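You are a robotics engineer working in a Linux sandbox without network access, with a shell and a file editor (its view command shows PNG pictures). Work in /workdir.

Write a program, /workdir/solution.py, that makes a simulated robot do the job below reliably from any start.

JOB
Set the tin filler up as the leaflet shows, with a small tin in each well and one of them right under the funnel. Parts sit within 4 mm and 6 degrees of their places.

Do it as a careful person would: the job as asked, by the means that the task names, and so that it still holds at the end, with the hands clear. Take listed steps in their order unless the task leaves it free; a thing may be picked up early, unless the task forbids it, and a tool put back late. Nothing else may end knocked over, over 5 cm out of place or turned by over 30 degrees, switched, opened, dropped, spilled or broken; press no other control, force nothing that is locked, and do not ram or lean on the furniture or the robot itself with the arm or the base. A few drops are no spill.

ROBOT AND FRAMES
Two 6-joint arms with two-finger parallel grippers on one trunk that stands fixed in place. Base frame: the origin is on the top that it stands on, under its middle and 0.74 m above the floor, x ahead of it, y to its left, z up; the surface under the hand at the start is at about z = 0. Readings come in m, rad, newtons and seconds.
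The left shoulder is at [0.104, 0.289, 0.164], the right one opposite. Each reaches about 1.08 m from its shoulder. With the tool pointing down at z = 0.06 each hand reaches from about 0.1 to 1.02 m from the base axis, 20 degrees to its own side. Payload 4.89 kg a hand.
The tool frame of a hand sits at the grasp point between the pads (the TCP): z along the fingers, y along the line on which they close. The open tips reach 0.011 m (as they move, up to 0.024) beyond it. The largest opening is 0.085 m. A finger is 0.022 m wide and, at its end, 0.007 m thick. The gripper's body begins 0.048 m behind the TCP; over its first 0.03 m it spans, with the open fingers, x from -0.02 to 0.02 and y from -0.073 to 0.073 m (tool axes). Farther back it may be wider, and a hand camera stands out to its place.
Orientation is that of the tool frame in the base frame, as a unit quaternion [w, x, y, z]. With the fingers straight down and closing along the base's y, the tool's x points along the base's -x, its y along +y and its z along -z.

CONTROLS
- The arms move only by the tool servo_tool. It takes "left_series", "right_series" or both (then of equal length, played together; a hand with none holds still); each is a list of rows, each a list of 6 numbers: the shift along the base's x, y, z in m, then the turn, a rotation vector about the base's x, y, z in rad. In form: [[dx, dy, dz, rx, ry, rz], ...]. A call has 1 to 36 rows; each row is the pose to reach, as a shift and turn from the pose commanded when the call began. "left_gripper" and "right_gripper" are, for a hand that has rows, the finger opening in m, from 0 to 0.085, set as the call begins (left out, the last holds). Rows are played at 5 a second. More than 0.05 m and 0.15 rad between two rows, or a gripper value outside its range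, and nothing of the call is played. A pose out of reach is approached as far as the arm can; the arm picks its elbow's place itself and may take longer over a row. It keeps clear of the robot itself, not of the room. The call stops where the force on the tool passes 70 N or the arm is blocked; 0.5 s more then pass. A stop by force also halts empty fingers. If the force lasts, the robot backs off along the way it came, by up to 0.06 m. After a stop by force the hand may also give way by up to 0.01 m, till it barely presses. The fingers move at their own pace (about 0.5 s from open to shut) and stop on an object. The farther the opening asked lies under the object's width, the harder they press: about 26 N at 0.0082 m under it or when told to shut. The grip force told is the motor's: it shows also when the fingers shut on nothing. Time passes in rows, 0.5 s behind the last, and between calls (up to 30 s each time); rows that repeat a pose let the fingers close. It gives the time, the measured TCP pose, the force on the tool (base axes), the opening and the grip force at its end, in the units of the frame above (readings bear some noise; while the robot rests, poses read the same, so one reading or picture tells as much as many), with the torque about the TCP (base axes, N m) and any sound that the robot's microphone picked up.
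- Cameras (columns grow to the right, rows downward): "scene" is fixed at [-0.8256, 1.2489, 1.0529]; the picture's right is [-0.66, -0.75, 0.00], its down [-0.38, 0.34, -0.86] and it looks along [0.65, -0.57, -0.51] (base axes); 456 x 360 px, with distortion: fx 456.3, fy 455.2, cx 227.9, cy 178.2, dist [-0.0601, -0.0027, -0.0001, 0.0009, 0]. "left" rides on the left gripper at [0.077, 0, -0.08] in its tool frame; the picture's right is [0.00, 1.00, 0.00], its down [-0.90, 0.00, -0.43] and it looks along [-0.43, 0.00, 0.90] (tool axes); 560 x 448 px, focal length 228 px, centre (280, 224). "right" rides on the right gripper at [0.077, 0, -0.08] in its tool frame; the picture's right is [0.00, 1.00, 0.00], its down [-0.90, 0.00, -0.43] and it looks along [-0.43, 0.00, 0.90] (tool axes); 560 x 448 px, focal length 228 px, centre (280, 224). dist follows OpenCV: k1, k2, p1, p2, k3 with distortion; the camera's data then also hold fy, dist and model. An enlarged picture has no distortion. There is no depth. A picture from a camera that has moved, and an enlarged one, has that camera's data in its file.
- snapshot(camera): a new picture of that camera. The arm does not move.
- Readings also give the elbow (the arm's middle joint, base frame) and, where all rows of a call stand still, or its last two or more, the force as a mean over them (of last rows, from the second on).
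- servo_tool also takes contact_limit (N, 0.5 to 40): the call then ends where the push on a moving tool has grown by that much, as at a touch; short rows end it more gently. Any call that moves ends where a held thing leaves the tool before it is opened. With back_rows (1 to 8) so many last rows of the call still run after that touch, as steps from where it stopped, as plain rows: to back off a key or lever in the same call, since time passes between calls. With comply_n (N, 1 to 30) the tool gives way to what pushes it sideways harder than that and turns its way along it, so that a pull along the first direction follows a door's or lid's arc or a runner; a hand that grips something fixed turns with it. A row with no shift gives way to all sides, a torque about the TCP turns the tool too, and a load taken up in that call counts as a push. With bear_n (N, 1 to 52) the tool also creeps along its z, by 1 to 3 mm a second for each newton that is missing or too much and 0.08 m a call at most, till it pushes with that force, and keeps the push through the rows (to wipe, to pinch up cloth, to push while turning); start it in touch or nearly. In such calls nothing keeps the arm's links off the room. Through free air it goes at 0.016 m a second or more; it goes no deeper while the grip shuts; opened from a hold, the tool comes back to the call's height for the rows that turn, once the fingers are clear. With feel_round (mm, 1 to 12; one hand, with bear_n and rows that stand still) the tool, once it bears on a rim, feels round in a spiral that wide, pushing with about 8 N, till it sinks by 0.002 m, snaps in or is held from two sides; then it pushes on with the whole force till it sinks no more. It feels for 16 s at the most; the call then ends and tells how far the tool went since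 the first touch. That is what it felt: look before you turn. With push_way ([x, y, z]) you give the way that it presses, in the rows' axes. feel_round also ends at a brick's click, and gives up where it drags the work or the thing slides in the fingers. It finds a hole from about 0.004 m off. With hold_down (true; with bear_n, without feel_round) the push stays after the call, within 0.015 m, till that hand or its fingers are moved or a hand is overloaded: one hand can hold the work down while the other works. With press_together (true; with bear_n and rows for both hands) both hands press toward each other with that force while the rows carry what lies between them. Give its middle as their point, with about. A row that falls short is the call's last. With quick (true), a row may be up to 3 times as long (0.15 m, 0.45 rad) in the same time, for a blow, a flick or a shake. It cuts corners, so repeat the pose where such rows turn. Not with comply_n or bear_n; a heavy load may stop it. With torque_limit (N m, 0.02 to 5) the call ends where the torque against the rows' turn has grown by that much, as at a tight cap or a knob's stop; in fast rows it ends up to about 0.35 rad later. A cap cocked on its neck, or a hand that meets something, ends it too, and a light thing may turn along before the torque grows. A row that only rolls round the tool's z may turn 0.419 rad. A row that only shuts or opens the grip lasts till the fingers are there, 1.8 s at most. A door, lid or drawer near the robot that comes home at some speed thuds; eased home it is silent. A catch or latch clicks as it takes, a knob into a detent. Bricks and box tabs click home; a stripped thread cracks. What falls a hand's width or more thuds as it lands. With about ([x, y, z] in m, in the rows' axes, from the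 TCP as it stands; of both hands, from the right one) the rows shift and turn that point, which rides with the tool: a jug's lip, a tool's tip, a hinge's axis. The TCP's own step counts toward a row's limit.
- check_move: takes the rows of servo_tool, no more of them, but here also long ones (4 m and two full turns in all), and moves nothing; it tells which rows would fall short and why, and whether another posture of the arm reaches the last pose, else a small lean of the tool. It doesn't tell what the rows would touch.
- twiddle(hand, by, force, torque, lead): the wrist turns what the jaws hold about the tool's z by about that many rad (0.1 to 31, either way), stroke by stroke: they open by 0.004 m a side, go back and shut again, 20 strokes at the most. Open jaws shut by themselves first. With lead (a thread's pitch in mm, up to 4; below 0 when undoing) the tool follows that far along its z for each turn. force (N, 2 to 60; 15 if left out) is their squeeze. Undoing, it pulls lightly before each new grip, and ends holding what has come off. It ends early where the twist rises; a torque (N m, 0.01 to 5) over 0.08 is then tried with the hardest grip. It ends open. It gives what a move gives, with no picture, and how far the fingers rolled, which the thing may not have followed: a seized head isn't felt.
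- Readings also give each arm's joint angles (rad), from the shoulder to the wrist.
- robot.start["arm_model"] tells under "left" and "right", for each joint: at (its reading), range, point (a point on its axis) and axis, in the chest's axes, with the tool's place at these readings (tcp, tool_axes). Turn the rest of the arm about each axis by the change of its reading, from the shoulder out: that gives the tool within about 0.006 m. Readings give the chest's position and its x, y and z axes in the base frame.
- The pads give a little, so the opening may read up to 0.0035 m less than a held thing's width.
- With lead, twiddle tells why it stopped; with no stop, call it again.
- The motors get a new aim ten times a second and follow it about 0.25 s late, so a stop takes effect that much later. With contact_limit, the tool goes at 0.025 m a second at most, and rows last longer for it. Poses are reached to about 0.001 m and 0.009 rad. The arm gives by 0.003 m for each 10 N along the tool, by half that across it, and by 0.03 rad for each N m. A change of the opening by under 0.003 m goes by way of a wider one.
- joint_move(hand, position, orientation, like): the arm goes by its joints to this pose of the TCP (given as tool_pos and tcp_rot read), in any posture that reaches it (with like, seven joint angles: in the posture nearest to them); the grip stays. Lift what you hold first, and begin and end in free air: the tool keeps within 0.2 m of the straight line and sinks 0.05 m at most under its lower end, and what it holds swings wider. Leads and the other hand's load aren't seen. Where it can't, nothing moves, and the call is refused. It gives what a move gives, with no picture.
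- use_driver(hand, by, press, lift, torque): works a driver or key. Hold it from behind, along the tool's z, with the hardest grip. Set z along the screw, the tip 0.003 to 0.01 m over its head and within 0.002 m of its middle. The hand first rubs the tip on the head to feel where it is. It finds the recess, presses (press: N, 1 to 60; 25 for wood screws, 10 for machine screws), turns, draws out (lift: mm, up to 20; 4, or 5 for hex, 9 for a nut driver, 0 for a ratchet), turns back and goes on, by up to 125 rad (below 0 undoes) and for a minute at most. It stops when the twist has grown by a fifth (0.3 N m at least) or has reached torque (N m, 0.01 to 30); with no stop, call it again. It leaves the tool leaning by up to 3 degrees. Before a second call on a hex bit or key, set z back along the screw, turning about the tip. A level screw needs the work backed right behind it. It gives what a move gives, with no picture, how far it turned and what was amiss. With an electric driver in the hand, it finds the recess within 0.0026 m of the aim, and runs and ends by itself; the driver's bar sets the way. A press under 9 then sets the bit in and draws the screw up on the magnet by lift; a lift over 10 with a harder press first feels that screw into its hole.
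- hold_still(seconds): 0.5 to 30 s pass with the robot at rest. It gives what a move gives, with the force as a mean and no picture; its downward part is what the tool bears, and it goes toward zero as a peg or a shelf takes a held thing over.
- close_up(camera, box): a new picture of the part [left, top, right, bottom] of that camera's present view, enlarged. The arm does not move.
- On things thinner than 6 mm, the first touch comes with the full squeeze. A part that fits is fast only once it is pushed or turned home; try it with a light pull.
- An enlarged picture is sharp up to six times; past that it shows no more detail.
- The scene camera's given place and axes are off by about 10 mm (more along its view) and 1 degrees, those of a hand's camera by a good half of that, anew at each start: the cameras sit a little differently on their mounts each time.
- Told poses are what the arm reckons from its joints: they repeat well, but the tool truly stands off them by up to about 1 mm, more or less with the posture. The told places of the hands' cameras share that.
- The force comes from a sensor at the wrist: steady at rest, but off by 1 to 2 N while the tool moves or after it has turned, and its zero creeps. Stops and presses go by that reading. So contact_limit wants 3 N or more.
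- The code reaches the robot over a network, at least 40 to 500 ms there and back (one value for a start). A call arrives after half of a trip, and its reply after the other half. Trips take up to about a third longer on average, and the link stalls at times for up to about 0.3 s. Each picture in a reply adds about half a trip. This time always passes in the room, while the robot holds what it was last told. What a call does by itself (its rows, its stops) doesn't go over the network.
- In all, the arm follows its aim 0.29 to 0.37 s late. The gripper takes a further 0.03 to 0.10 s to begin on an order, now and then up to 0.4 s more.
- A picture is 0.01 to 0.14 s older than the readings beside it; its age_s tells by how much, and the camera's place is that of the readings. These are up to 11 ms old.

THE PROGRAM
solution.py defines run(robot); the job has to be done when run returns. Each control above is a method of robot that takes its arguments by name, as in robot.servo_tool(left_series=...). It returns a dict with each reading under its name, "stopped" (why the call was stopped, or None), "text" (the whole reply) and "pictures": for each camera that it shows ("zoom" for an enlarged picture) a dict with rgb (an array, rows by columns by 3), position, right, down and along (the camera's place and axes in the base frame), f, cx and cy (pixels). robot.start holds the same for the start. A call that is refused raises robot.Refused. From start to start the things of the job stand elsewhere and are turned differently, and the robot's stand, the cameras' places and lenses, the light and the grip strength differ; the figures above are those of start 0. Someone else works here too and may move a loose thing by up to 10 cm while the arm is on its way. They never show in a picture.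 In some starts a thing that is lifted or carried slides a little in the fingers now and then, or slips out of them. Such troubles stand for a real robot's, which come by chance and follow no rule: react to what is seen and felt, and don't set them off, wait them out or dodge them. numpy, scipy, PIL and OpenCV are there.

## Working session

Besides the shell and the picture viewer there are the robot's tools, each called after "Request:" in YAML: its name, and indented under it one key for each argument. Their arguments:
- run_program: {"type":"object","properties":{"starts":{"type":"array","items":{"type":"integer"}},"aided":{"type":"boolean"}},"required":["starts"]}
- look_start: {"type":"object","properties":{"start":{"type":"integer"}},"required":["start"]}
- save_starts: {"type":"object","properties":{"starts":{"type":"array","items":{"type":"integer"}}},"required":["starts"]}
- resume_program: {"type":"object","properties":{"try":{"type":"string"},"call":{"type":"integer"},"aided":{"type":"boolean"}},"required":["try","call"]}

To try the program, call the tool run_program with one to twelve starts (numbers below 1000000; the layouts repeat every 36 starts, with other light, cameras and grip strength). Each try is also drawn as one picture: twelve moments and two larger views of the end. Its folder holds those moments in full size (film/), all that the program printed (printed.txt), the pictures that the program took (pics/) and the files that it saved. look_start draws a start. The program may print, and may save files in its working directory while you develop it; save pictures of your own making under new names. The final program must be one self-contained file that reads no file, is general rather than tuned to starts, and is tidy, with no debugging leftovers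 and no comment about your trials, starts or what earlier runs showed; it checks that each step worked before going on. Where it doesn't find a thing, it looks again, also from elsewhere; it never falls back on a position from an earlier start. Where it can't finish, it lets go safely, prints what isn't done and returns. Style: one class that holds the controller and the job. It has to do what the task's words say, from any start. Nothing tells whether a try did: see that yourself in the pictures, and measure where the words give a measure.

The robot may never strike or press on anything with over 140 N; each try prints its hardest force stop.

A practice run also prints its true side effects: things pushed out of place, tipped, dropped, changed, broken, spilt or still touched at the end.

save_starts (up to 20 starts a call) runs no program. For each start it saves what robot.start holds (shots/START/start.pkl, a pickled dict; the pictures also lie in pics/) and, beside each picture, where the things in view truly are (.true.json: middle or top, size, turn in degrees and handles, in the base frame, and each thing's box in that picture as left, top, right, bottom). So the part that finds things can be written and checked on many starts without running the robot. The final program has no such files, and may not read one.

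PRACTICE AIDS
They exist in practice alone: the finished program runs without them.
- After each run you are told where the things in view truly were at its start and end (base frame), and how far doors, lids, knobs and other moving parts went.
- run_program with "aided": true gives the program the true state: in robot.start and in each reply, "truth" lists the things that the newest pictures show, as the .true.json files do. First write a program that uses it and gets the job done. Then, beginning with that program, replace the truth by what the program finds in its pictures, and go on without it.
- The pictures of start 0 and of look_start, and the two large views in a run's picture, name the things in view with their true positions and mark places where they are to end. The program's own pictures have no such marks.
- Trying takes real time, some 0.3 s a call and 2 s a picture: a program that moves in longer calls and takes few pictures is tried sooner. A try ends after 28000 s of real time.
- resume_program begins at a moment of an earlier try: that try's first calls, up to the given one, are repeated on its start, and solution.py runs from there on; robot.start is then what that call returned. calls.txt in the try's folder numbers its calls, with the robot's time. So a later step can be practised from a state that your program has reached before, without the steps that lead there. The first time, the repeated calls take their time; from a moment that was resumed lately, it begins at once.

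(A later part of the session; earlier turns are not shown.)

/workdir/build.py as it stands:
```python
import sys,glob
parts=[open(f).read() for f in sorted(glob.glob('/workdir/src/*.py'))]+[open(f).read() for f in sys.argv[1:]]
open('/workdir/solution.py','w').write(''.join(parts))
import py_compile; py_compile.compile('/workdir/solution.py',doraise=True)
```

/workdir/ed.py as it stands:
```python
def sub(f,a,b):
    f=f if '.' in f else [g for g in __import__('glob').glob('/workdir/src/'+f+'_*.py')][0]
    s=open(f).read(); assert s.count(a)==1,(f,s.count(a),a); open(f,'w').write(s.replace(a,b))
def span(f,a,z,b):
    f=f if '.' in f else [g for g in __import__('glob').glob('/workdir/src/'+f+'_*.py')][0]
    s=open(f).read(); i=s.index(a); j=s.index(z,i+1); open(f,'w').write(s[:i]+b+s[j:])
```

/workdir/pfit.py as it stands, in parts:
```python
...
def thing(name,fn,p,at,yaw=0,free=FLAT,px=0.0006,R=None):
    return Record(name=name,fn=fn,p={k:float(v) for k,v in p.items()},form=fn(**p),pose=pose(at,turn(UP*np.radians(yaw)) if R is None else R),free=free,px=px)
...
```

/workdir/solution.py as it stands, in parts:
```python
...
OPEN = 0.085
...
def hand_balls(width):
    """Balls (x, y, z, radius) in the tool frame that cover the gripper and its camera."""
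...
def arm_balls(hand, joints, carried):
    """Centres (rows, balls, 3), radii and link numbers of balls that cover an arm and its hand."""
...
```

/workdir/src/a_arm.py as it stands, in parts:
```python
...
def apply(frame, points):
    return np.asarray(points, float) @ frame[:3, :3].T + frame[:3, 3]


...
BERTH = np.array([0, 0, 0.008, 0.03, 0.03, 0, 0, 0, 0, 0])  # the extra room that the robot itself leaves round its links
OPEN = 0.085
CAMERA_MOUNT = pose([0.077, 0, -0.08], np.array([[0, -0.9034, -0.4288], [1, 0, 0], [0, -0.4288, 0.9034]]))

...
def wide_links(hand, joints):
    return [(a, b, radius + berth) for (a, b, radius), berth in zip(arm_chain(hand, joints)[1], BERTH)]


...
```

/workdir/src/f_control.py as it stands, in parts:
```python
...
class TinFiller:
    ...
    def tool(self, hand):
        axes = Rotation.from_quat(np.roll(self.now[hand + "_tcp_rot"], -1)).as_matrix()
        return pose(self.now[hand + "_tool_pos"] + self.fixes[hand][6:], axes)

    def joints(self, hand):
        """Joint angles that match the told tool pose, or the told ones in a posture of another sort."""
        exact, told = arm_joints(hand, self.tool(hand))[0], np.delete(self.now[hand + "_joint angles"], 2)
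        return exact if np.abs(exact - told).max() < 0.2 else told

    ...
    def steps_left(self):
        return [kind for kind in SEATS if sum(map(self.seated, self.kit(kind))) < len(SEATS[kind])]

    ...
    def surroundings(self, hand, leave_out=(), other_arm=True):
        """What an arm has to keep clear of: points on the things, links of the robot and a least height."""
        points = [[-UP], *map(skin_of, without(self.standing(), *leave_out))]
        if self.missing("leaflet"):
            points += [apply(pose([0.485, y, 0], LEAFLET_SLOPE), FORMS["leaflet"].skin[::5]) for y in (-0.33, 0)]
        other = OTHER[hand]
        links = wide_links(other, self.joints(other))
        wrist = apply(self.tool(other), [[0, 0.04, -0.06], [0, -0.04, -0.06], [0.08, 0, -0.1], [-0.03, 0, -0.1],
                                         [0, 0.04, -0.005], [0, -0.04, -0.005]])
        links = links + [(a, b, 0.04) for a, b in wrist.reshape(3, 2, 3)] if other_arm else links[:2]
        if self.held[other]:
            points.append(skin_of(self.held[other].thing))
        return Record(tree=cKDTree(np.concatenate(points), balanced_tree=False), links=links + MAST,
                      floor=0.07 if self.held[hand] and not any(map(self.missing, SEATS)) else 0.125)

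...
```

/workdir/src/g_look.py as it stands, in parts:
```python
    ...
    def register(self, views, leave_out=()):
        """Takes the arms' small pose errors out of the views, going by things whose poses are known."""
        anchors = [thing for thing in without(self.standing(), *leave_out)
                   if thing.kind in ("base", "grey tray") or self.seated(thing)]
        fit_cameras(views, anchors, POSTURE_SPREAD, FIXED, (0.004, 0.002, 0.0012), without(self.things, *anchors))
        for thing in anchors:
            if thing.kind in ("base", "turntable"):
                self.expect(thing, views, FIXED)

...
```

```bash
cd /workdir && cat src/c_parts.py && cat ov.py && python3 ov.py 015_start18 95 151
```

```text
# ---------------------------------------------------------------- the kit (shapes in mm)

SOCKET = [(13.3, 14), (13.3, 36.3), (10, 36.3), (8.3, 33.5), (8.3, 14)]
WELL = [(31, 4), (31, 12), (28.9, 12), (27, 10), (27, 4)]
EYELET = [(5.7, 0), (14.3, 0), (14.3, 12), (7.6, 12), (5.7, 9.6), (5.7, 0)]
WELLS = [50 * heading(angle) for angle in np.radians([90, 210, 330])]
TRAY = [((-116, -146, 0), (116, 146, 5)), ((-120, -150, 0), (120, -146, 12)), ((-120, 146, 0), (120, 150, 12)),
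        ((-120, -150, 0), (-116, 150, 12)), ((116, -150, 0), (120, 150, 12))]
TRAY_TUBES = [(x, y, [(outer, 5), (outer, top), (inner, top), (inner, 5)]) for x, y, outer, inner, top in
              [(50, 90, 33, 28, 65), (50, -15, 30.2, 25.5, 89.5), (75, -110, 13, 9.8, 27), (15, -110, 13, 9.8, 27)]]
FORMS = {
    "base": shape([(-105, 50, SOCKET), (105, 50, SOCKET), (0, 0, [(5, 14), (5, 29.5), (3, 33.7), (0, 33.7)])],
                  [((-130, -92, 2), (130, 128, 14))]),
    "plate": shape(boxes=[((-130, -110, 2), (130, 110, 14))], spacing=3),
    "turntable": shape([(0, 0, [(0, 0), (85, 0), (85, 4), (12, 4), (12, 44), (10, 46), (0, 46)])]
                       + [(x, y, WELL) for x, y, _ in WELLS], spacing=3),
    "tin": shape([(0, 0, [(0, 0), (25.2, 0), (25.9, 13.8), (25.6, 20), (24.3, 20), (24.3, 3), (23.3, 1.6), (0, 1.6)])]),
    "post": shape([(0, 0, [(0, 0), (6.2, 0), (8, 2), (8, 84.5), (5, 84.5), (5, 98.7), (3, 102), (0, 102)])], spacing=1),
    "bridge": shape([(0, 0, [(28.8, 0), (38.5, 0), (38.5, 12), (30.6, 12), (28.8, 9.5), (28.8, 0)]),
                     (105, 0, EYELET), (-105, 0, EYELET)],
                    [((37, -10.5, 0), (96, 10.5, 12)), ((-96, -10.5, 0), (-37, 10.5, 12))]),
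    "funnel": shape([(0, 0, [(0, 0), (4.8, 0), (4.8, 16), (28, 50), (28, 58.5), (33, 58.5), (33, 62.7), (28, 62.7),
                             (28, 106), (26.3, 106), (25, 50), (0, 15)])]),
    "plunger": shape([(0, 0, [(0, 0), (1, 0), (3, 4), (3, 76), (22.2, 76), (24.5, 80.5), (24.5, 84), (28.8, 84),
                              (28.8, 86.5), (27, 89), (3, 89), (3, 97.5), (11, 97.5), (11.8, 99), (11.8, 112.5),
                              (8.8, 116), (0, 116)])], spacing=1.5),
    "grey tray": shape(TRAY_TUBES, TRAY + [((-100, y - 4, 5), (-40, y + 4, 17)) for y in (-65, 65)], spacing=4),
    "black tray": shape(boxes=TRAY, spacing=4),
    "leaflet": shape(boxes=[((0, -210, -2), (297, 210, 0))], spacing=4),
}
LEAFLET_SLOPE = turn(-EY * np.radians(62.5))
FIXTURES = ("base", "leaflet", "grey tray", "black tray")
# The leaflet's steps in their order, with each part's places on the base (the tins': on the turntable).
SEATS = {"turntable": [(0, 0, 14)], "tin": [well + 4 * UP for well in WELLS], "post": [(-105, 50, 14), (105, 50, 14)],
         "bridge": [(0, 50, 98)], "funnel": [(0, 50, 52)], "plunger": [(0, 50, 74)]}
# How far above its place a part's close fit begins, how deep a tip goes in, and after which turn a part looks the same.
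ENTRY = {"turntable": 21, "tin": 8, "post": 24, "bridge": 17, "funnel": 20, "plunger": 25}
DEPTH = {**ENTRY, "funnel": 58, "plunger": 84}
SYMMETRY = {"turntable": 120, "bridge": 180}
# Where the grey tray keeps parts upright.
HOLDERS = {"post": [(75, -110, 5), (15, -110, 5)], "funnel": [(50, 90, 7)], "plunger": [(50, -15, 7)]}
# The tilts at which parts lie steadily on their sides (degrees).
LYING = {"tin": [90], "post": [90], "funnel": [96], "plunger": [72]}
# Grips, the best first: x and z of the gripped spot, the width there, the room for the finger tips along
# and across the part's axis, and the angles between that axis and the fingers (degrees).
SLANTS = (45, 60, 30, 75, 90)
GRIPS = {
    "turntable": [(0, 36, 24, 17, 30, (0,)), (0, 38, 24, 11, 30, (0, 30, 45))],
    "tin": [(0, 15, 52, 5.8, 30, (0,)), (0, 10, 52, 8, 30, (45, 135))],
    "post": [(0, 68, 16, 18, 30, (0,)), (0, 76, 16, 8, 30, (0,)), (0, 66, 16, 20, 6, SLANTS),
             (0, 25, 16, 20, 6, (90, 120))],
    "bridge": [(0, 6, 78, 6, 30, (0,)), (0, 6, 78, 3.5, 30, (0,)), (55, 6, 22, 4, 30, (0,)), (-55, 6, 22, 4, 30, (0,)),
               (0, 6, 78, 6, 30, (15, 30))],
    "funnel": [(0, 85, 56, 15, 30, (0,)), (0, 85, 56, 19, 16, SLANTS), (0, 60, 66, 20, 20, (135,))],
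    "plunger": [(0, 105, 23.6, 13, 30, (0,)), (0, 106, 23.6, 15.5, 14, SLANTS), (0, 106, 23.6, 15.5, 7, SLANTS),
                (0, 58, 6, 14, 14, (135,))],
}


def make_thing(kind, frame):
    return Record(kind=kind, form=FORMS[kind], pose=frame)


def middle_of(thing):
    return apply(thing.pose, thing.form.middle)


def skin_of(thing):
    return apply(thing.pose, thing.form.skin)


def without(things, *left_out):
    return [thing for thing in things if not any(thing is other for other in left_out)]


def seated_pose(thing, seat):
    """Of the poses that put a thing in a seat, the one nearest to its present orientation."""
    axes = swing(thing.pose[:3, 2], seat[:3, 2]) @ thing.pose[:3, :3]
    if thing.kind in SYMMETRY:
        period = np.radians(SYMMETRY[thing.kind])
        axes = seat[:3, :3] @ turn(UP * period * round(yaw_of(seat[:3, :3].T @ axes) / period))
    return pose(seat[:3, 3], axes)


def sits_in(thing, seat, looseness=1.0):
    """Whether a thing is in a seat; the turntable also has to hold a well under the funnel's place."""
    centred = pose(thing.form.middle)
    return apart(thing.pose @ centred, seated_pose(thing, seat) @ centred, 0.0032,
                 0.04 if thing.kind == "turntable" else 0.085) < looseness


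def spins(step):
    """Turns about a part's own axis, in steps of so many degrees."""
    return np.array([pose(axes=turn(UP * angle)) for angle in np.radians(np.arange(0, 360, step))])


def grips_of(kind):
    """The tool's poses in a part's frame, each with the width between the pads."""
    for x, z, width, along, across, leans in GRIPS[kind]:
        for lean in np.radians([sign * lean for lean in leans for sign in ((1, -1) if lean else (1,))]):
            sine, cosine = max(abs(np.sin(lean)), 1e-6), max(abs(np.cos(lean)), 1e-6)
            past = min((along - 11 * sine) / cosine, (across - 11 * cosine) / sine) / 1000
            tool = pose([x / 1000, 0, z / 1000], tool_down(0, lean)) @ pose(UP * (past - finger_tip(width / 1000)))
            yield tool, width / 1000
import sys,glob,numpy as np
from PIL import Image
# ov.py RUN n1 n2 ... -> v/a.png : stack of overlays
d=glob.glob(f'/workdir/runs/{sys.argv[1]}')[0]; tiles=[]
for n in sys.argv[2:]:
    im=np.asarray(Image.open(sorted(glob.glob(f'{d}/o{int(n):03d}_*.jpg'))[0]))
    tiles+=[im[:,i:i+560] for i in range(0,im.shape[1],560)]
c=min(len(tiles),3 if len(tiles)!=4 else 2); tiles+=[tiles[0]*0]*(-len(tiles)%c)
Image.fromarray(np.vstack([np.hstack(tiles[i:i+c]) for i in range(0,len(tiles),c)])).save('/workdir/v/a.png')
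```

View /workdir/v/a.png

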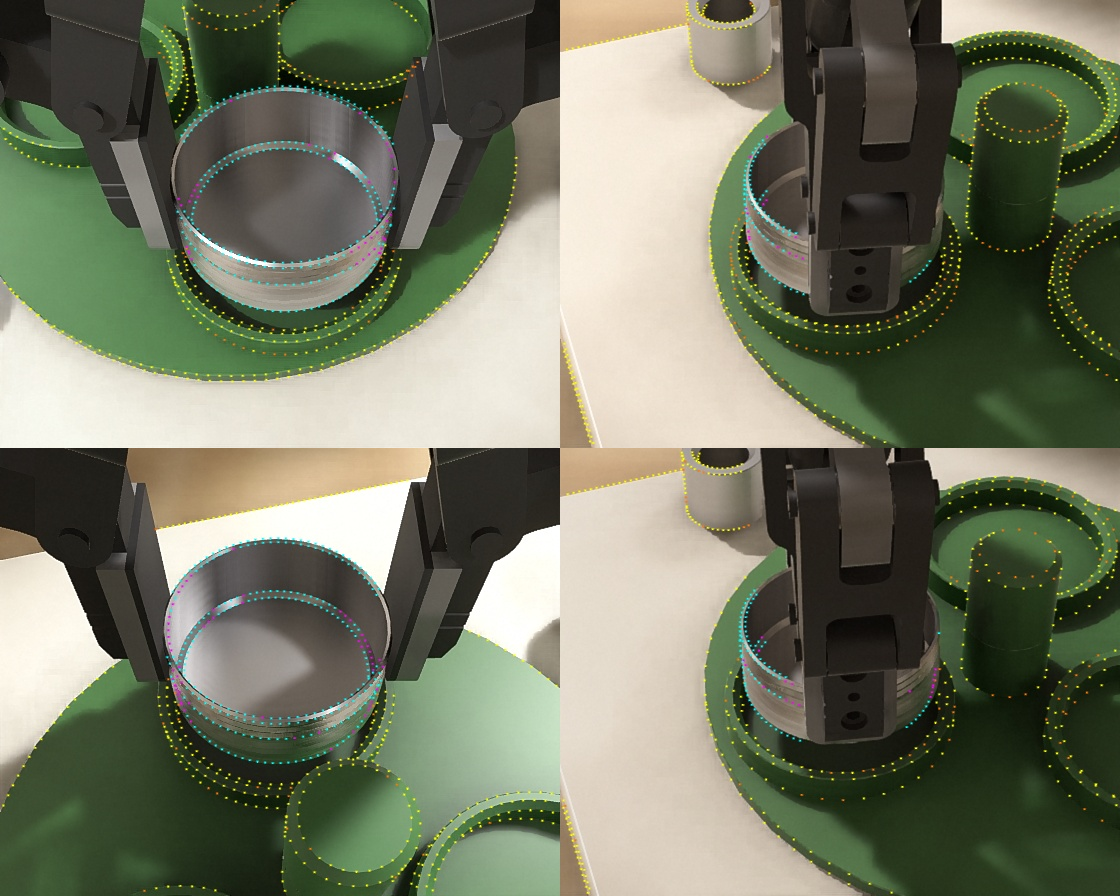

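```bash
cd /workdir && grep -h SHORT runs/01[0-5]*/trace.txt | cut -c1-260; cat > t20.py <<'E'
from solution import *
np.set_printoptions(precision=0,suppress=True,linewidth=200)
def gaps(qr,ql):
    c,r,o=arm_balls('right',qr,hand_balls(OPEN)); c2,r2,o2=arm_balls('left',ql,hand_balls(OPEN))
    D=cdist(c[0],c2[0])-r[:,None]-r2
    print(np.array([[D[np.ix_(o==i,o2==j)].min()*1000 for j in range(2,10)] for i in range(2,10)]))
gaps([0.65,-0.04,1.36,1.18,1.38,-1.32],[0.95,0.23,1.87,1.75,2.29,2.08])
E
python3 t20.py
```

```text
[117 257s c94]    ! SHORT [-1.02, -0.7, 0.0, 2.42, 1.38, 1.4, -2.58] t: 257.3 | left_tool_pos: [0.0336, 0.2141, 0.5572] | left_tcp_rot: [0.001, 0.481, 0.877, 0.001] | left_wrist_force: [0.5, -0.6, 0.7] | left_wrist_torque: [0.12, 0.08, 0.01] | left_width: 0.08
[370 702s c175]    ! SHORT [0.7, 0.56, 0.0, 0.88, 0.86, 1.76, 2.71] t: 701.5 | left_tool_pos: [0.4392, -0.0119, 0.3245] | left_tcp_rot: [-0.129, 0.792, -0.533, -0.267] | left_wrist_force: [-0.7, -10.8, -4.8] | left_wrist_torque: [1.75, 0.2, -0.59] | left_width
[352 807s c180]    ! SHORT [1.01, -0.04, 0.0, 2.02, 1.82, 2.17, 1.45] t: 806.6 | left_tool_pos: [0.2785, 0.0763, 0.2195] | left_tcp_rot: [0.254, -0.184, 0.934, 0.171] | left_wrist_force: [1.6, -2.0, 5.2] | left_wrist_torque: [-0.24, 0.55, 0.21] | left_width: 0
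[353 808s c180]    ! SHORT [1.01, -0.04, 0.0, 2.03, 1.82, 2.17, 1.45] t: 807.9 | left_tool_pos: [0.2787, 0.0765, 0.2195] | left_tcp_rot: [0.253, -0.184, 0.934, 0.171] | left_wrist_force: [2.2, -2.5, 5.2] | left_wrist_torque: [-0.18, 0.61, 0.27] | left_width: 0
[356 814s c181]    ! SHORT [0.97, 0.05, 0.0, 2.04, 2.06, 2.0, 1.82] t: 814.0 | left_tool_pos: [0.2888, 0.0239, 0.1729] | left_tcp_rot: [0.207, -0.397, 0.893, 0.047] | left_wrist_force: [3.5, -3.4, 7.5] | left_wrist_torque: [0.01, 0.85, 0.27] | left_width: 0.08
[357 815s c181]    ! SHORT [0.97, 0.04, 0.0, 2.04, 2.06, 2.0, 1.81] t: 815.4 | left_tool_pos: [0.2889, 0.0229, 0.175] | left_tcp_rot: [0.207, -0.396, 0.893, 0.047] | left_wrist_force: [3.5, -3.3, 7.3] | left_wrist_torque: [0.02, 0.84, 0.25] | left_width: 0.085
[185 374s c135]    ! SHORT [-1.15, -0.72, 0.0, 2.44, 1.39, 1.34, -2.66] t: 374.2 | left_tool_pos: [0.2829, 0.4553, 0.1676] | left_tcp_rot: [0.159, 0.657, 0.727, -0.122] | left_wrist_force: [2.2, -0.9, -0.2] | left_wrist_torque: [0.01, 0.45, -0.12] | left_width
[25 26s c3]    ! SHORT [1.02, -0.0, 0.0, 1.51, 1.51, 1.64, 1.49] t: 26.5 | left_tool_pos: [0.2186, -0.06, 0.375] | left_tcp_rot: [0.032, -0.237, 0.971, 0.006] | left_wrist_force: [0.8, -1.5, -0.6] | left_wrist_torque: [0.22, 0.09, -0.01] | left_width: 0.0851 |
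[233 461s c135]    ! SHORT [0.54, 0.28, 0.0, 1.66, 1.73, 1.22, -2.11] t: 460.9 | left_tool_pos: [0.4263, 0.4827, 0.1125] | left_tcp_rot: [-0.005, -0.043, 0.999, -0.013] | left_wrist_force: [0.3, 0.4, -0.8] | left_wrist_torque: [-0.07, 0.04, 0.0] | left_width: 
[323 654s c166]    ! SHORT [1.19, 0.19, 0.0, 1.79, 2.44, 1.96, -0.01] t: 653.6 | left_tool_pos: [-0.0624, 0.252, 0.5569] | left_tcp_rot: [0.0, 0.682, 0.731, -0.001] | left_wrist_force: [0.2, 0.4, -0.8] | left_wrist_torque: [-0.07, 0.03, 0.0] | left_width: 0.08
[27 36s c3]    ! SHORT [1.01, 0.0, 0.0, 1.5, 1.51, 1.63, 1.51] t: 36.3 | left_tool_pos: [0.2197, -0.0629, 0.3748] | left_tcp_rot: [0.03, -0.246, 0.969, 0.007] | left_wrist_force: [-0.8, 0.0, -0.2] | left_wrist_torque: [0.01, -0.14, 0.01] | left_width: 0.0852 |
[210 481s c152]    ! SHORT [[0.65, -0.04, 0.0, 1.36, 1.18, 1.38, -1.32], [0.95, 0.23, 0.0, 1.87, 1.75, 2.29, 2.08]] ['right hand out of reach, approached as far as the arm can: row 10 (row 10: the arm would meet the other arm; short by 0.041 m and 0.105 rad)']
[211 482s c153]    ! SHORT [[0.65, -0.04, 0.0, 1.36, 1.18, 1.38, -1.32], [0.95, 0.23, 0.0, 1.87, 1.75, 2.29, 2.08]] ['right hand out of reach, approached as far as the arm can: row 1 (row 1: the arm would meet the other arm; short by 0.012 m and 0.035 rad)']
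[[501. 510. 564. 437. 326. 300. 292. 318.]
 [527. 478. 460. 412. 289. 272. 257. 328.]
 [643. 458. 439. 450. 338. 338. 325. 458.]
 [732. 485. 476. 317. 291. 272. 252. 376.]
 [647. 361. 353. 256. 239. 239. 241. 348.]
 [635. 361. 347. 220. 225. 237. 239. 329.]
 [567. 338. 319. 141. 140. 157. 165. 242.]
 [482. 307. 289.  26.  24.  27.  49. 115.]]
```

```bash
cd /workdir && python3 - <<'E'
from ed import *
sub('g','''            if thing.kind in ("base", "turntable"):
''','''            if thing.kind == "base" or thing.kind == "turntable" and "tin" in self.steps_left():
''')
sub('f','''        links = wide_links(other, self.joints(other))
        wrist = apply(self.tool(other), [[0, 0.04, -0.06], [0, -0.04, -0.06], [0.08, 0, -0.1], [-0.03, 0, -0.1],
                                         [0, 0.04, -0.005], [0, -0.04, -0.005]])
        links = links + [(a, b, 0.04) for a, b in wrist.reshape(3, 2, 3)] if other_arm else links[:2]
''','''        links = wide_links(other, self.joints(other))
        gripper = [(*apply(self.tool(other), ends), 0.04) for ends in GRIPPER_BARS]
        links[2:] = [(a, b, radius + 0.012) for a, b, radius in links[2:]] + gripper if other_arm else []
''')
sub('a','''OPEN = 0.085
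''','''GRIPPER_BARS = [[(0, 0.04, -0.06), (0, -0.04, -0.06)], [(0.08, 0, -0.1), (-0.03, 0, -0.1)],
                [(0, 0.04, -0.005), (0, -0.04, -0.005)]]
OPEN = 0.085
''')
E
python3 build.py dev_tail.py && python3 -c "import solution"; cat src/b_shape.py src/d_vision.py src/e_search.py
```

```text
# ---------------------------------------------------------------- shapes and their outlines


def shape(lathes=(), boxes=(), spacing=2.0):
    """A rigid shape from turned solids (x, y, profile of r and z) and boxes (low, high), all in mm."""
    points, tangents, cones, skin = [], [], [], []
    for x, y, profile in lathes:
        for r, z in profile:
            if r > 0:
                rim = np.array([heading(a) for a in np.linspace(0, 2 * np.pi, int(6.3 * r / spacing) + 8)[1:]])
                points.append([x, y, z] + r * rim)
                tangents.append(np.cross(UP, rim))
        for a, b in zip(profile, profile[1:]):
            cones.append((x, y, *a, *b))
            for r, z in np.linspace(a, b, int(np.hypot(*np.subtract(a, b)) / 4) + 2):
                skin.append([[x, y, z] + r * heading(t) for t in np.linspace(0, 2 * np.pi, int(1.6 * r) + 2)[1:]])
    for low, high in boxes:
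        ticks = [np.linspace(a, b, int((b - a) / 5) + 2) for a, b in zip(low, high)]
        grid = np.array(list(itertools.product(*ticks)))
        skin.append(grid[((grid == low) | (grid == high)).any(1)])
        corners = np.array(list(itertools.product(*zip(low, high))), float)
        for a, b in itertools.combinations(corners, 2):
            if (a != b).sum() == 1:
                points.append(np.linspace(a, b, int(np.linalg.norm(b - a) / spacing) + 2)[1:-1])
                tangents.append(np.tile(unit(b - a), (len(points[-1]), 1)))
    skin = np.concatenate(skin) / 1000
    skin = skin[np.unique(np.round(skin / 0.002), axis=0, return_index=True)[1]]
    middle = (skin.min(0) + skin.max(0)) / 2 * (1 if boxes else UP)
    return Record(points=np.concatenate(points) / 1000, tangents=np.concatenate(tangents), skin=skin,
                  cones=np.reshape(cones, (-1, 6)) / 1000, boxes=np.reshape(boxes, (-1, 2, 3)) / 1000,
                  spacing=spacing / 1000, middle=middle, radius=np.linalg.norm(skin - middle, axis=1).max(),
                  round=len(lathes) == 1 and not boxes, sketches=None)


def blocked(form, points, eye, skip=0.0007):
    """Which points the shape hides from the eye (all in the shape's frame)."""
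    rays = unit(eye - points)
    hit = np.zeros(len(points), bool)
    with np.errstate(invalid="ignore", divide="ignore"):
        if len(form.cones):
            x, y, r0, z0, r1, z1 = form.cones.T
            px, py, pz = points[:, :1] - x, points[:, 1:2] - y, points[:, 2:] - z0
            dx, dy, dz = rays.T[:, :, None]
            flat = z0 == z1
            far = -pz / dz
            radius = np.hypot(px + far * dx, py + far * dy)
            hit |= (flat & (far > skip) & ((radius - r0) * (radius - r1) < 0)).any(1)
            slope = (r1 - r0) / np.where(flat, np.nan, z1 - z0)
            here, grow = r0 - 2e-5 + slope * pz, slope * dz
            a, b = dx ** 2 + dy ** 2 - grow ** 2, px * dx + py * dy - here * grow
            root = np.sqrt(b ** 2 - a * (px ** 2 + py ** 2 - here ** 2))
            for far in ((-b + root) / a, (-b - root) / a):
                share = (pz + far * dz) / (z1 - z0)
                hit |= ((far > skip) & (share > 0) & (share < 1)).any(1)
        for low, high in form.boxes:
            a, b = (low - points) / rays, (high - points) / rays
            enter, leave = np.fmin(a, b).max(1), np.fmax(a, b).min(1)
            hit |= (leave > skip) & (leave > enter)
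    return hit


def outline(form, eye):
    """Points and tangents of the edges and contours that the eye sees (in the shape's frame)."""
    points, tangents = [form.points], [form.tangents]
    for x, y, r0, z0, r1, z1 in form.cones:
        if z1 - z0 > 0.002:
            away = max(np.hypot(eye[0] - x, eye[1] - y), 1e-9)
            cosine = (r0 + (r1 - r0) * (eye[2] - z0) / (z1 - z0)) / away
            if abs(cosine) < 1:
                count = int(np.hypot(r1 - r0, z1 - z0) / form.spacing) + 1
                share = (np.arange(count)[:, None] + 0.5) / count
                for sign in (-1, 1):
                    out = heading(np.arctan2(eye[1] - y, eye[0] - x) + sign * np.arccos(cosine))
                    along = (r1 - r0) * out + (z1 - z0) * UP
                    points.append([x, y, z0] + r0 * out + share * along)
                    tangents.append(np.tile(unit(along), (count, 1)))
    points, tangents = np.concatenate(points), np.concatenate(tangents)
    seen = ~blocked(form, points, eye)
    return points[seen], tangents[seen]


# ---------------------------------------------------------------- pictures and fitting

FOCAL, PICTURE = 227.6, np.array([560, 448])
# A fix is a camera's shift and turn on its mount and the shift of the whole arm. Their spreads before and
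# after the calibration:
MOUNT_SPREAD = np.array([0.004, 0.004, 0.01, 0.008, 0.008, 0.008, 0.001, 0.001, 0.001])
POSTURE_SPREAD = np.repeat([0.0008, 0.001, 0.0], 3)


def corrected(camera, fix):
    return shifted(camera @ stepped(pose(), fix[:6]), fix[6:])


def make_view(hand, picture, fix, robot_balls):
    """A picture with its camera, its tones (brightness, red-green, yellow-blue) and its edge tensor."""
    told = pose(picture["position"], Rotation.from_matrix(
        np.column_stack([picture["right"], picture["down"], picture["along"]])).as_matrix())
    red, green, blue = cv2.split(np.log(cv2.GaussianBlur(np.float32(picture["rgb"]), (0, 0), 0.9) + 20))
    tone = cv2.merge([(red + green + blue) / 3, red - green, (red + green) / 2 - blue])
    gx, gy = (cv2.Scharr(tone * np.float32([1, 1.5, 1.5]), -1, *way) / 32 for way in ((1, 0), (0, 1)))
    tensor = cv2.merge([(gx * gx).sum(2), (gx * gy).sum(2), (gy * gy).sum(2)])
    grain = np.sqrt(np.percentile(tensor[::3, ::3, 0] + tensor[::3, ::3, 2], 40))
    view = Record(hand=hand, told=told, fix=fix, camera=corrected(told, fix), f=picture["f"],
                  centre=np.array([picture["cx"], picture["cy"]]) - 0.5,
                  tone=tone, tensor=tensor, grain=grain, robot_balls=robot_balls)
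    mask_robot(view)
    return view


def mask_robot(view):
    """Works out for each pixel the depth up to which the robot leaves it in sight."""
    view.sight, view.ridges = np.full(view.tone.shape[:2], 9, np.float32), None
    centres, radii = apply(inverse(view.camera), view.robot_balls[:, :3]), view.robot_balls[:, 3] * 1.05 + 0.001
    ring = np.array([heading(a) for a in np.linspace(0, 2 * np.pi, 14)[1:]])
    for index in np.argsort(-centres[:, 2]):
        centre, radius = centres[index], radii[index]
        away = np.linalg.norm(centre)
        if centre[2] > 0.005 and away > 1.2 * radius:
            rim = centre + ring @ swing(UP, centre / away).T * radius / np.sqrt(1 - (radius / away) ** 2)
            rim = rim[:, :2] / np.maximum(rim[:, 2:], 0.01) * view.f + view.centre
            cv2.fillConvexPoly(view.sight, rim.round().astype(np.int32), max(centre[2] - radius, 0))
    view.sight[:3] = view.sight[-3:] = view.sight[:, :3] = view.sight[:, -3:] = 0


def project(view, points):
    """Pixels and depths of points."""
    local = (points - view.camera[:3, 3]) @ view.camera[:3, :3]
    depth = np.maximum(local[..., 2], 1e-3)
    return local[..., :2] / depth[..., None] * view.f + view.centre, depth


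def lookup(image, pixels):
    """The values of the nearest pixels; those of the border for what lies outside."""
    columns = np.clip(pixels[..., 0] + 0.5, 0, image.shape[1] - 1).astype(int)
    return image[np.clip(pixels[..., 1] + 0.5, 0, image.shape[0] - 1).astype(int), columns]


def in_sight(view, points):
    pixels, depth = project(view, points)
    return lookup(view.sight, pixels) > depth


def edge_weight(view, strength):
    """0 for the picture's grain, towards 1 for a clear edge."""
    excess = np.maximum(strength - 1.5 * view.grain, 0) ** 2
    return excess / (excess + (0.004 + 1.5 * view.grain) ** 2)


def hidden(things, points, eye):
    """Which points the things hide from the eye."""
    out, rays = np.zeros(len(points), bool), unit(points - eye)
    for thing in things:
        near = ~out & (np.linalg.norm(np.cross(middle_of(thing) - eye, rays), axis=1) < thing.form.radius)
        if near.any():
            back = inverse(thing.pose)
            out[near] = blocked(thing.form, apply(back, points[near]), apply(back, eye), 0.003)
    return out


def edge_matches(view, form, frame, reach, others=(), most=500):
    """For each visible outline point: the picture's edges across it, as offsets in m and weights."""
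    if not in_sight(view, apply(frame, form.skin[::7])).any():
        return None
    eye = view.camera[:3, 3]
    local, tangents = outline(form, apply(inverse(frame), eye))
    points, tangents = apply(frame, local), tangents @ frame[:3, :3].T
    keep = np.flatnonzero(in_sight(view, points))
    keep = keep[np.linalg.norm(np.cross(tangents[keep], unit(points[keep] - eye)), axis=1) > 0.3]
    thinning = len(keep) // most + 1
    keep = keep[::thinning]
    keep = keep[~hidden(others, points[keep], eye)]
    if len(keep) < 8:
        return None
    points, tangents = points[keep], tangents[keep]
    pixels, depth = project(view, points)
    along = unit(project(view, points + 1e-4 * tangents)[0] - pixels)
    across = along[:, ::-1] * [1, -1]
    normals = unit(np.cross(tangents, points - eye))
    scale = ((project(view, points + 1e-4 * normals)[0] - pixels) * across).sum(1) / 1e-4
    span = int(min(reach * np.median(np.abs(scale)) + 3, 60))
    line = (pixels[:, None] + np.arange(-span, span + 1)[:, None] * across[:, None]).astype(np.float32)
    xx, xy, yy = cv2.split(cv2.remap(view.tensor, line, None, cv2.INTER_LINEAR))
    nx, ny = across.T[:, :, None]
    power = np.maximum(xx * nx * nx + 2 * xy * nx * ny + yy * ny * ny, 0)
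    strength = np.sqrt(power)
    weight = edge_weight(view, strength) * (power / (xx + yy + 1e-12)) ** 6 * (lookup(view.sight, line) > depth[:, None])
    before, at, after = strength[:, :-2], strength[:, 1:-1], strength[:, 2:]
    weight = weight[:, 1:-1] * ((at > before) & (at >= after))
    offset = np.arange(1 - span, span) + np.clip((after - before) / np.maximum(4 * at - 2 * before - 2 * after, 1e-9), -1, 1)
    best = np.argsort(-weight * (1 - 0.5 * np.abs(offset) / span), axis=1)[:, :5]
    return Record(points=points, local=local[keep], normals=normals, pixel=1 / np.abs(scale), pixels=pixels,
                  offsets=np.take_along_axis(offset, best, 1) / scale[:, None],
                  weights=np.take_along_axis(weight, best, 1), share=len(keep) * thinning / len(local))


def solve_matches(matches, slopes, pull, reach, starts=1):
    """The step, in units of its prior spread, that lays the most outline points on edges."""
    offsets, weights, pixel = (np.concatenate([getattr(m, key) for m in matches]).astype(np.float32)
                               for key in ("offsets", "weights", "pixel"))
    count = slopes.shape[1]
    spread = np.linalg.cholesky(np.linalg.inv(slopes.T @ slopes / (len(slopes) * (0.25 * reach) ** 2) + np.eye(count)))
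    steps = np.random.default_rng(0).normal(size=(starts, count)) @ spread.T
    steps[0] = 0
    finest = np.hypot(0.00025, 0.5 * pixel)
    for width in np.geomspace(reach * (0.4 if starts == 1 else 0.2), 0.0001, 14):
        sigma = np.hypot(width, finest).astype(np.float32)
        miss = (offsets - (steps @ slopes.T).astype(np.float32)[:, :, None]) / sigma[:, None]
        likely = weights * np.exp(-0.5 * np.minimum(miss * miss, 60))
        total = likely.sum(2)
        scale = 0.2 / ((total + 0.3) * sigma ** 2)
        normal = (slopes.T * (total * scale)[:, None]) @ slopes + np.eye(count)
        steps = np.linalg.solve(normal, (((likely * offsets).sum(2) * scale) @ slopes - pull)[..., None])[..., 0]
    return steps[np.argmax(likely.max(2).sum(1) - ((steps + pull) ** 2).sum(1))]


def agreement(match, aside=0.0):
    """For each outline point, how well it lies on an edge (0 to 1)."""
    sigma = np.hypot(0.0005, 0.7 * match.pixel)
    return (match.weights * np.exp(-0.5 * ((match.offsets - aside) / sigma[:, None]) ** 2)).max(1)


def freedom(shift, spin, axes=np.eye(3)):
    """The spreads of a pose along and about three axes, as columns of steps."""
    spreads = np.r_[np.ones(3) * shift, np.ones(3) * spin]
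    return (np.kron(np.eye(2), axes) * spreads)[:, spreads > 0]


def fit(views, form, frame, free, reaches, others=(), pivot=None):
    """Lays a shape's outline on the edges in the views. Gives its pose and how well it agrees."""
    gone = np.zeros(free.shape[1])
    pivot = form.middle if pivot is None else apply(inverse(frame), pivot)
    most = max(150, 1500 // max(len(views), 1))
    for reach in (*reaches, None):
        found = [edge_matches(view, form, frame, reach or 0.003, others, most) for view in views]
        matches = [match for match in found if match]
        if not matches:
            return Record(pose=frame, score=0.0, share=0.0, matches=found)
        if reach is None:
            return Record(pose=frame, score=np.concatenate([agreement(m) for m in matches]).mean(),
                          share=sum(m.share for m in matches), matches=found)
        about = apply(frame, pivot)
        slopes = np.concatenate([np.c_[m.normals, np.cross(m.points - about, m.normals)] for m in matches]) @ free
        step = solve_matches(matches, slopes, gone, reach, 16 if reach > 0.002 else 1)
        gone += step
        frame = shifted(pose((free @ step)[:3], turn((free @ step)[3:])) @ shifted(frame, -about), about)


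def fit_cameras(views, things, spread, thing_free, reaches, others=()):
    """Corrects the fix of each hand's views, and the things' poses, so that they agree."""
    count = thing_free.shape[1]
    gone = np.zeros(18 + count * len(things))
    for reach in reaches:
        matches, slopes = [], []
        for view, (number, thing) in itertools.product(views, enumerate(things)):
            match = edge_matches(view, thing.form, thing.pose, reach, [*without(things, thing), *others], 300)
            if match:
                rows = np.zeros((len(match.points), len(gone)))
                local, normals = apply(inverse(view.camera), match.points), match.normals @ view.camera[:3, :3]
                first = 9 * HANDS.index(view.hand)
                rows[:, first:first + 9] = -np.c_[normals, np.cross(local, normals), match.normals] * spread
                first, levers = 18 + count * number, match.points - thing.pose[:3, 3]
                rows[:, first:first + count] = np.c_[match.normals, np.cross(levers, match.normals)] @ thing_free
                matches.append(match)
                slopes.append(rows)
        if not matches:
            return
        step = solve_matches(matches, np.concatenate(slopes), gone, reach)
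        gone += step
        for thing, part in zip(things, step[18:].reshape(len(things), count)):
            thing.pose = stepped(thing.pose, thing_free @ part)
        for view in views:
            view.fix = view.fix + spread * step[:18].reshape(2, 9)[HANDS.index(view.hand)]
            view.camera = corrected(view.told, view.fix)

# ---------------------------------------------------------------- searching

BINS = 12
FIXED, SNUG = freedom(0, 0), freedom([0.0012, 0.0012, 0.0003], [0, 0, 0.04])
FLAT, LOOSE = freedom([0.01, 0.01, 0], [0, 0, 0.08]), freedom([0.008, 0.008, 0.004], 0.12)
TABLE = np.array([[-0.04, -0.52], [0.68, 0.62]])
# How each thing may rest: usual and rare tilts, step and period of its turn (degrees), step of its place (m).
RESTING = {
    "plate": ([0], [], 6, 180, 0.014), "base": ([0], [], 5, 360, 0.01), "leaflet": ([-62.5], [], 4, 40, 0.01),
    "grey tray": ([0], [], 5, 360, 0.01), "black tray": ([0], [], 5, 180, 0.01),
    "turntable": ([0], [], 10, 120, 0.007), "bridge": ([0, -8, 8], [-18, 18, -28, 28], 5, 180, 0.008),
    "tin": ([0], [20, 90, 160, 180], 15, 360, 0.004), "post": ([0], [75, 90, 105], 8, 360, 0.004),
    "funnel": ([0, 64, 76, 95], [25, 45, 115, 180], 15, 360, 0.007),
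    "plunger": ([0, 73, 90, 123], [25, 50, 105, 150, 180], 12, 360, 0.006),
}


def sketches(form, count=64):
    """A few outline points and tangents: of a round shape from each angle to its axis, else from above."""
    if form.sketches is None:
        form.sketches = []
        for angle in np.radians(np.arange(0, 181, 6)) if form.round else [0.02]:
            points, tangents = outline(form, form.middle + 0.45 * np.array([np.sin(angle), 0, np.cos(angle)]))
            form.sketches.append(np.c_[points, tangents][np.linspace(0, len(points) - 1, count).astype(int)])
        form.sketches = np.array(form.sketches, np.float32)
    return form.sketches


def ridges(view):
    """The crests of a view's edges: pixels, weights and direction bins."""
    if view.ridges is None:
        xx, xy, yy = cv2.split(view.tensor)
        strength = np.sqrt(xx + yy)
        rows, columns = np.nonzero((edge_weight(view, strength) > 0.25) & (view.sight > 1))
        angle = np.arctan2(2 * xy[rows, columns], (xx - yy)[rows, columns]) / 2
        pixels, across, crest = np.c_[columns, rows], np.c_[np.cos(angle), np.sin(angle)], strength[rows, columns]
        keep = (crest >= lookup(strength, pixels + across)) & (crest > lookup(strength, pixels - across))
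        view.ridges = pixels[keep], edge_weight(view, crest[keep]), (angle[keep] / np.pi + 0.5) * BINS
    return view.ridges


def coloured(view, kind):
    """The pixels that may belong to this kind of thing, judged by their colour."""
    redness, yellowness = view.tone[..., 1], view.tone[..., 2]
    if kind == "bridge":
        return redness > 0.55
    if kind == "turntable":
        return redness < -0.1
    return (np.abs(redness) < 0.4) & (yellowness < 0.8)


def explained(view, things):
    """The pixels on the outlines of things that are already known."""
    mask = np.zeros(view.sight.shape, np.uint8)
    for thing in things:
        if in_sight(view, skin_of(thing)[::7]).any():
            points, tangents = outline(thing.form, apply(inverse(thing.pose), view.camera[:3, 3]))
            keep = in_sight(view, apply(thing.pose, points))
            ends = [project(view, apply(thing.pose, (points + side * thing.form.spacing * tangents)[keep]))[0]
                    for side in (-0.5, 0.5)]
            strokes = np.stack(ends, 1).round().astype(np.int32)
            cv2.polylines(mask, strokes, False, 1, 3)
            if thing.kind == "leaflet":
                pixels, depth = project(view, apply(thing.pose, thing.form.points))
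                cv2.fillConvexPoly(mask, cv2.convexHull(pixels[depth > 0.02].astype(np.int32)), 1)
    return mask > 0


def evidence_map(view, allowed, tolerance):
    """At half size and for each direction: how much the view speaks for an outline passing there."""
    pixels, weights, directions = (part[lookup(allowed, ridges(view)[0])] for part in ridges(view))
    height, width = (np.array(view.sight.shape) + 1) // 2
    size = 2 * int(tolerance / 2 + 0.3) + 1
    layers = np.zeros((BINS, height, width), np.float32)
    for number, layer in enumerate(layers):
        off = np.abs((directions - number + BINS / 2) % BINS - BINS / 2)
        near = off < 1.6
        np.maximum.at(layer, (pixels[near, 1] // 2, pixels[near, 0] // 2), weights[near] * np.minimum(1.8 - off[near], 1))
        layer[:] = cv2.blur(cv2.dilate(layer, cv2.getStructuringElement(cv2.MORPH_ELLIPSE, (size, size))), (3, 3))
    layers -= 0.2 + 0.8 * cv2.blur(layers.mean(0), (9, 9))
    return (layers * 100 * (view.sight[::2, ::2] > 1)).astype(np.int8)


def resting_poses(kind, tilts, height):
    """Poses of a thing that rests with its middle above the origin."""
    form, (step, period) = FORMS[kind], RESTING[kind][2:4]
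    poses = []
    for tilt in tilts:
        leaning = turn(EY * np.radians(tilt))
        lift = height - (form.skin @ leaning[2]).min()
        for yaw in [0] if form.round and tilt % 180 == 0 else np.arange(0, period, step) - period // 2:
            axes = turn(UP * np.radians(yaw)) @ leaning
            poses.append(pose(np.r_[-(axes @ form.middle)[:2], lift], axes))
    return np.array(poses)


def rough_search(views, masks, kind, poses, region, count):
    """The most likely poses of a thing, from a grid of places and the given orientations."""
    form, step, pad = FORMS[kind], RESTING[kind][4], 100
    cells = np.array(list(itertools.product(*(np.arange(a + 3 * step, b + 3 * step, 6 * step) for a, b in zip(*region)), [0])))
    within = np.array(list(itertools.product(*[(np.arange(6) - 2.5) * step] * 2, [0])))
    middles = poses[:, :3, :3] @ form.middle + poses[:, :3, 3]
    votes = np.zeros((len(poses), len(cells), len(within)), np.int32)
    for view, mask in zip(views, masks):
        pixels, depth = project(view, cells + middles.mean(0))
        rim = 0.5 * form.radius / 0.4 * view.f
        seen = np.flatnonzero((np.abs(pixels - PICTURE / 2) < PICTURE / 2 + min(rim, pad)).all(1) & (depth > 0.1))
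        if not len(seen):
            continue
        allowed = (cv2.dilate(coloured(view, kind).astype(np.uint8), np.ones((7, 7))) > 0) & ~mask
        layers = np.pad(evidence_map(view, allowed, 0.7 * step * view.f / np.median(depth[seen])), ((0,), (pad,), (pad,)))
        strides = np.array([1, layers.shape[2]])
        for number, (frame, middle) in enumerate(zip(poses, middles)):
            axes, sketch = np.broadcast_to(frame[:3, :3], (len(seen), 3, 3)), sketches(form)
            if form.round:
                toward = unit(view.camera[:3, 3] - cells[seen] - middle)
                sideways = unit(np.cross(frame[:3, 2], toward))
                axes = np.stack([np.cross(sideways, frame[:3, 2]), sideways, axes[:, :, 2]], 2)
                sketch = sketch[np.round(np.degrees(np.arccos(toward @ frame[:3, 2])) / 6).astype(int)]
            centres = (cells[seen] + middle)[:, None]
            points = centres + (sketch[..., :3] - form.middle) @ axes.transpose(0, 2, 1)
            spots = project(view, points)[0]
            along = project(view, points + 0.001 * sketch[..., 3:] @ axes.transpose(0, 2, 1))[0] - spots
            bins = np.round(np.arctan2(along[..., 1], along[..., 0]) / np.pi * BINS).astype(int) % BINS
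            offsets = np.round((spots - project(view, centres)[0]) / 2).astype(int) @ strides + bins * layers[0].size
            places = (np.round(project(view, centres + within)[0] / 2 - 0.25).astype(int) + pad) @ strides
            votes[number, seen] += layers.take(offsets[:, :, None] + places[:, None], mode="clip").sum(1, dtype=np.int16)
    order = np.argsort(-votes.max(2), axis=None)[:60 * count]
    found = []
    for number, cell in zip(*np.unravel_index(order, votes.shape[:2])):
        frame = shifted(poses[number], cells[cell] + within[votes[number, cell].argmax()])
        axis = 2 if form.round else 0
        if all(np.linalg.norm(apply(frame, form.middle) - apply(other, form.middle)) > 0.02
               or frame[:3, axis] @ other[:3, axis] < 0.8 for other in found):
            found.append(frame)
        if len(found) == count:
            break
    return found


def support(views, masks, kind, result):
    """How clearly a fitted outline lies on edges of the right colour that nothing else explains."""
    gain, weight = 0.0, 0.0
    for view, mask, match in zip(views, masks, result.matches):
        if match:
            fitting = cv2.dilate(coloured(view, kind).astype(np.uint8), np.ones((7, 7)))
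            counts = np.where(lookup(mask, match.pixels), 0.2, 1.0)
            chance = (agreement(match, -0.003) + agreement(match, 0.003)) / 2
            excess = (agreement(match) - 0.5 * chance) * lookup(fitting, match.pixels) * counts ** 2
            gain, weight = gain + excess.mean() * match.share, weight + counts.mean() * match.share
    return gain / (weight + 0.4)


def upright_axes(frame):
    """The axes of a round thing, turned about its own axis so that y is level."""
    axis = frame[:3, 2]
    return turn(UP * np.arctan2(axis[1], axis[0])) @ turn(EY * tilt_of(frame))


def refit(views, kind, frame, known, reach=0.006, masks=None):
    """A thing fitted to the views from a guess, with its support and how much of it was in sight."""
    form = FORMS[kind]
    masks = masks or [explained(view, known) for view in views]
    result = fit(views, form, frame, FLAT if kind in FIXTURES else LOOSE, (reach, 0.003, 0.0015), known)
    best = support(views, masks, kind, result)
    place = result.pose[:3, 3]
    if kind in ("tin", "turntable") and tilt_of(result.pose) < 0.15:
        points = np.concatenate([[place * (1 - UP)], *map(skin_of, known)])
        below = points[(np.linalg.norm((points - place)[:, :2], axis=1) < 0.004) & (points[:, 2] < place[2] + 0.006)]
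        level = pose([*place[:2], below[:, 2].max(initial=0)], turn(UP * yaw_of(result.pose)))
        level = fit(views, form, level, FLAT, (0.003, 0.0015), known)
        if support(views, masks, kind, level) > 0.85 * best:
            result = level
    frame = pose(result.pose[:3, 3], upright_axes(result.pose)) if form.round else result.pose
    return Record(kind=kind, form=form, pose=frame, support=best, share=result.share)


def search(views, kind, known, region, guesses, thorough):
    """Candidates from guesses and from a search. Guesses count more; what floats or is hardly seen, less."""
    masks = [explained(view, known) for view in views]
    usual, rare = RESTING[kind][:2]
    heights = [0] if kind in FIXTURES else [0.004, 0.016, 0.03] if thorough else [0.004]
    frames = [frame for height in heights for frame in
              rough_search(views, masks, kind, resting_poses(kind, usual + rare * thorough, height), region, 7)]
    found = [refit(views, kind, frame, known, 1.2 * RESTING[kind][4], masks) for frame in [*guesses, *frames]]
    ground = cKDTree(np.concatenate([*map(skin_of, known)]), balanced_tree=False)
    for number, thing in enumerate(found):
        lowest = skin_of(thing)[:, 2].min()
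        afloat = lowest < -0.008 or min(lowest, ground.query(skin_of(thing)[::3], distance_upper_bound=0.01)[0].min()) > 0.008
        thing.support += 0.05 * (number < len(guesses)) - 0.04 * max(2 - thing.share, 0) - 0.08 * afloat
    return [thing for number, thing in enumerate(found) if number < len(guesses)
            or (np.abs(middle_of(thing)[:2] - region.mean(0)) < np.ptp(region, axis=0) / 2 + 0.01).all()]
```

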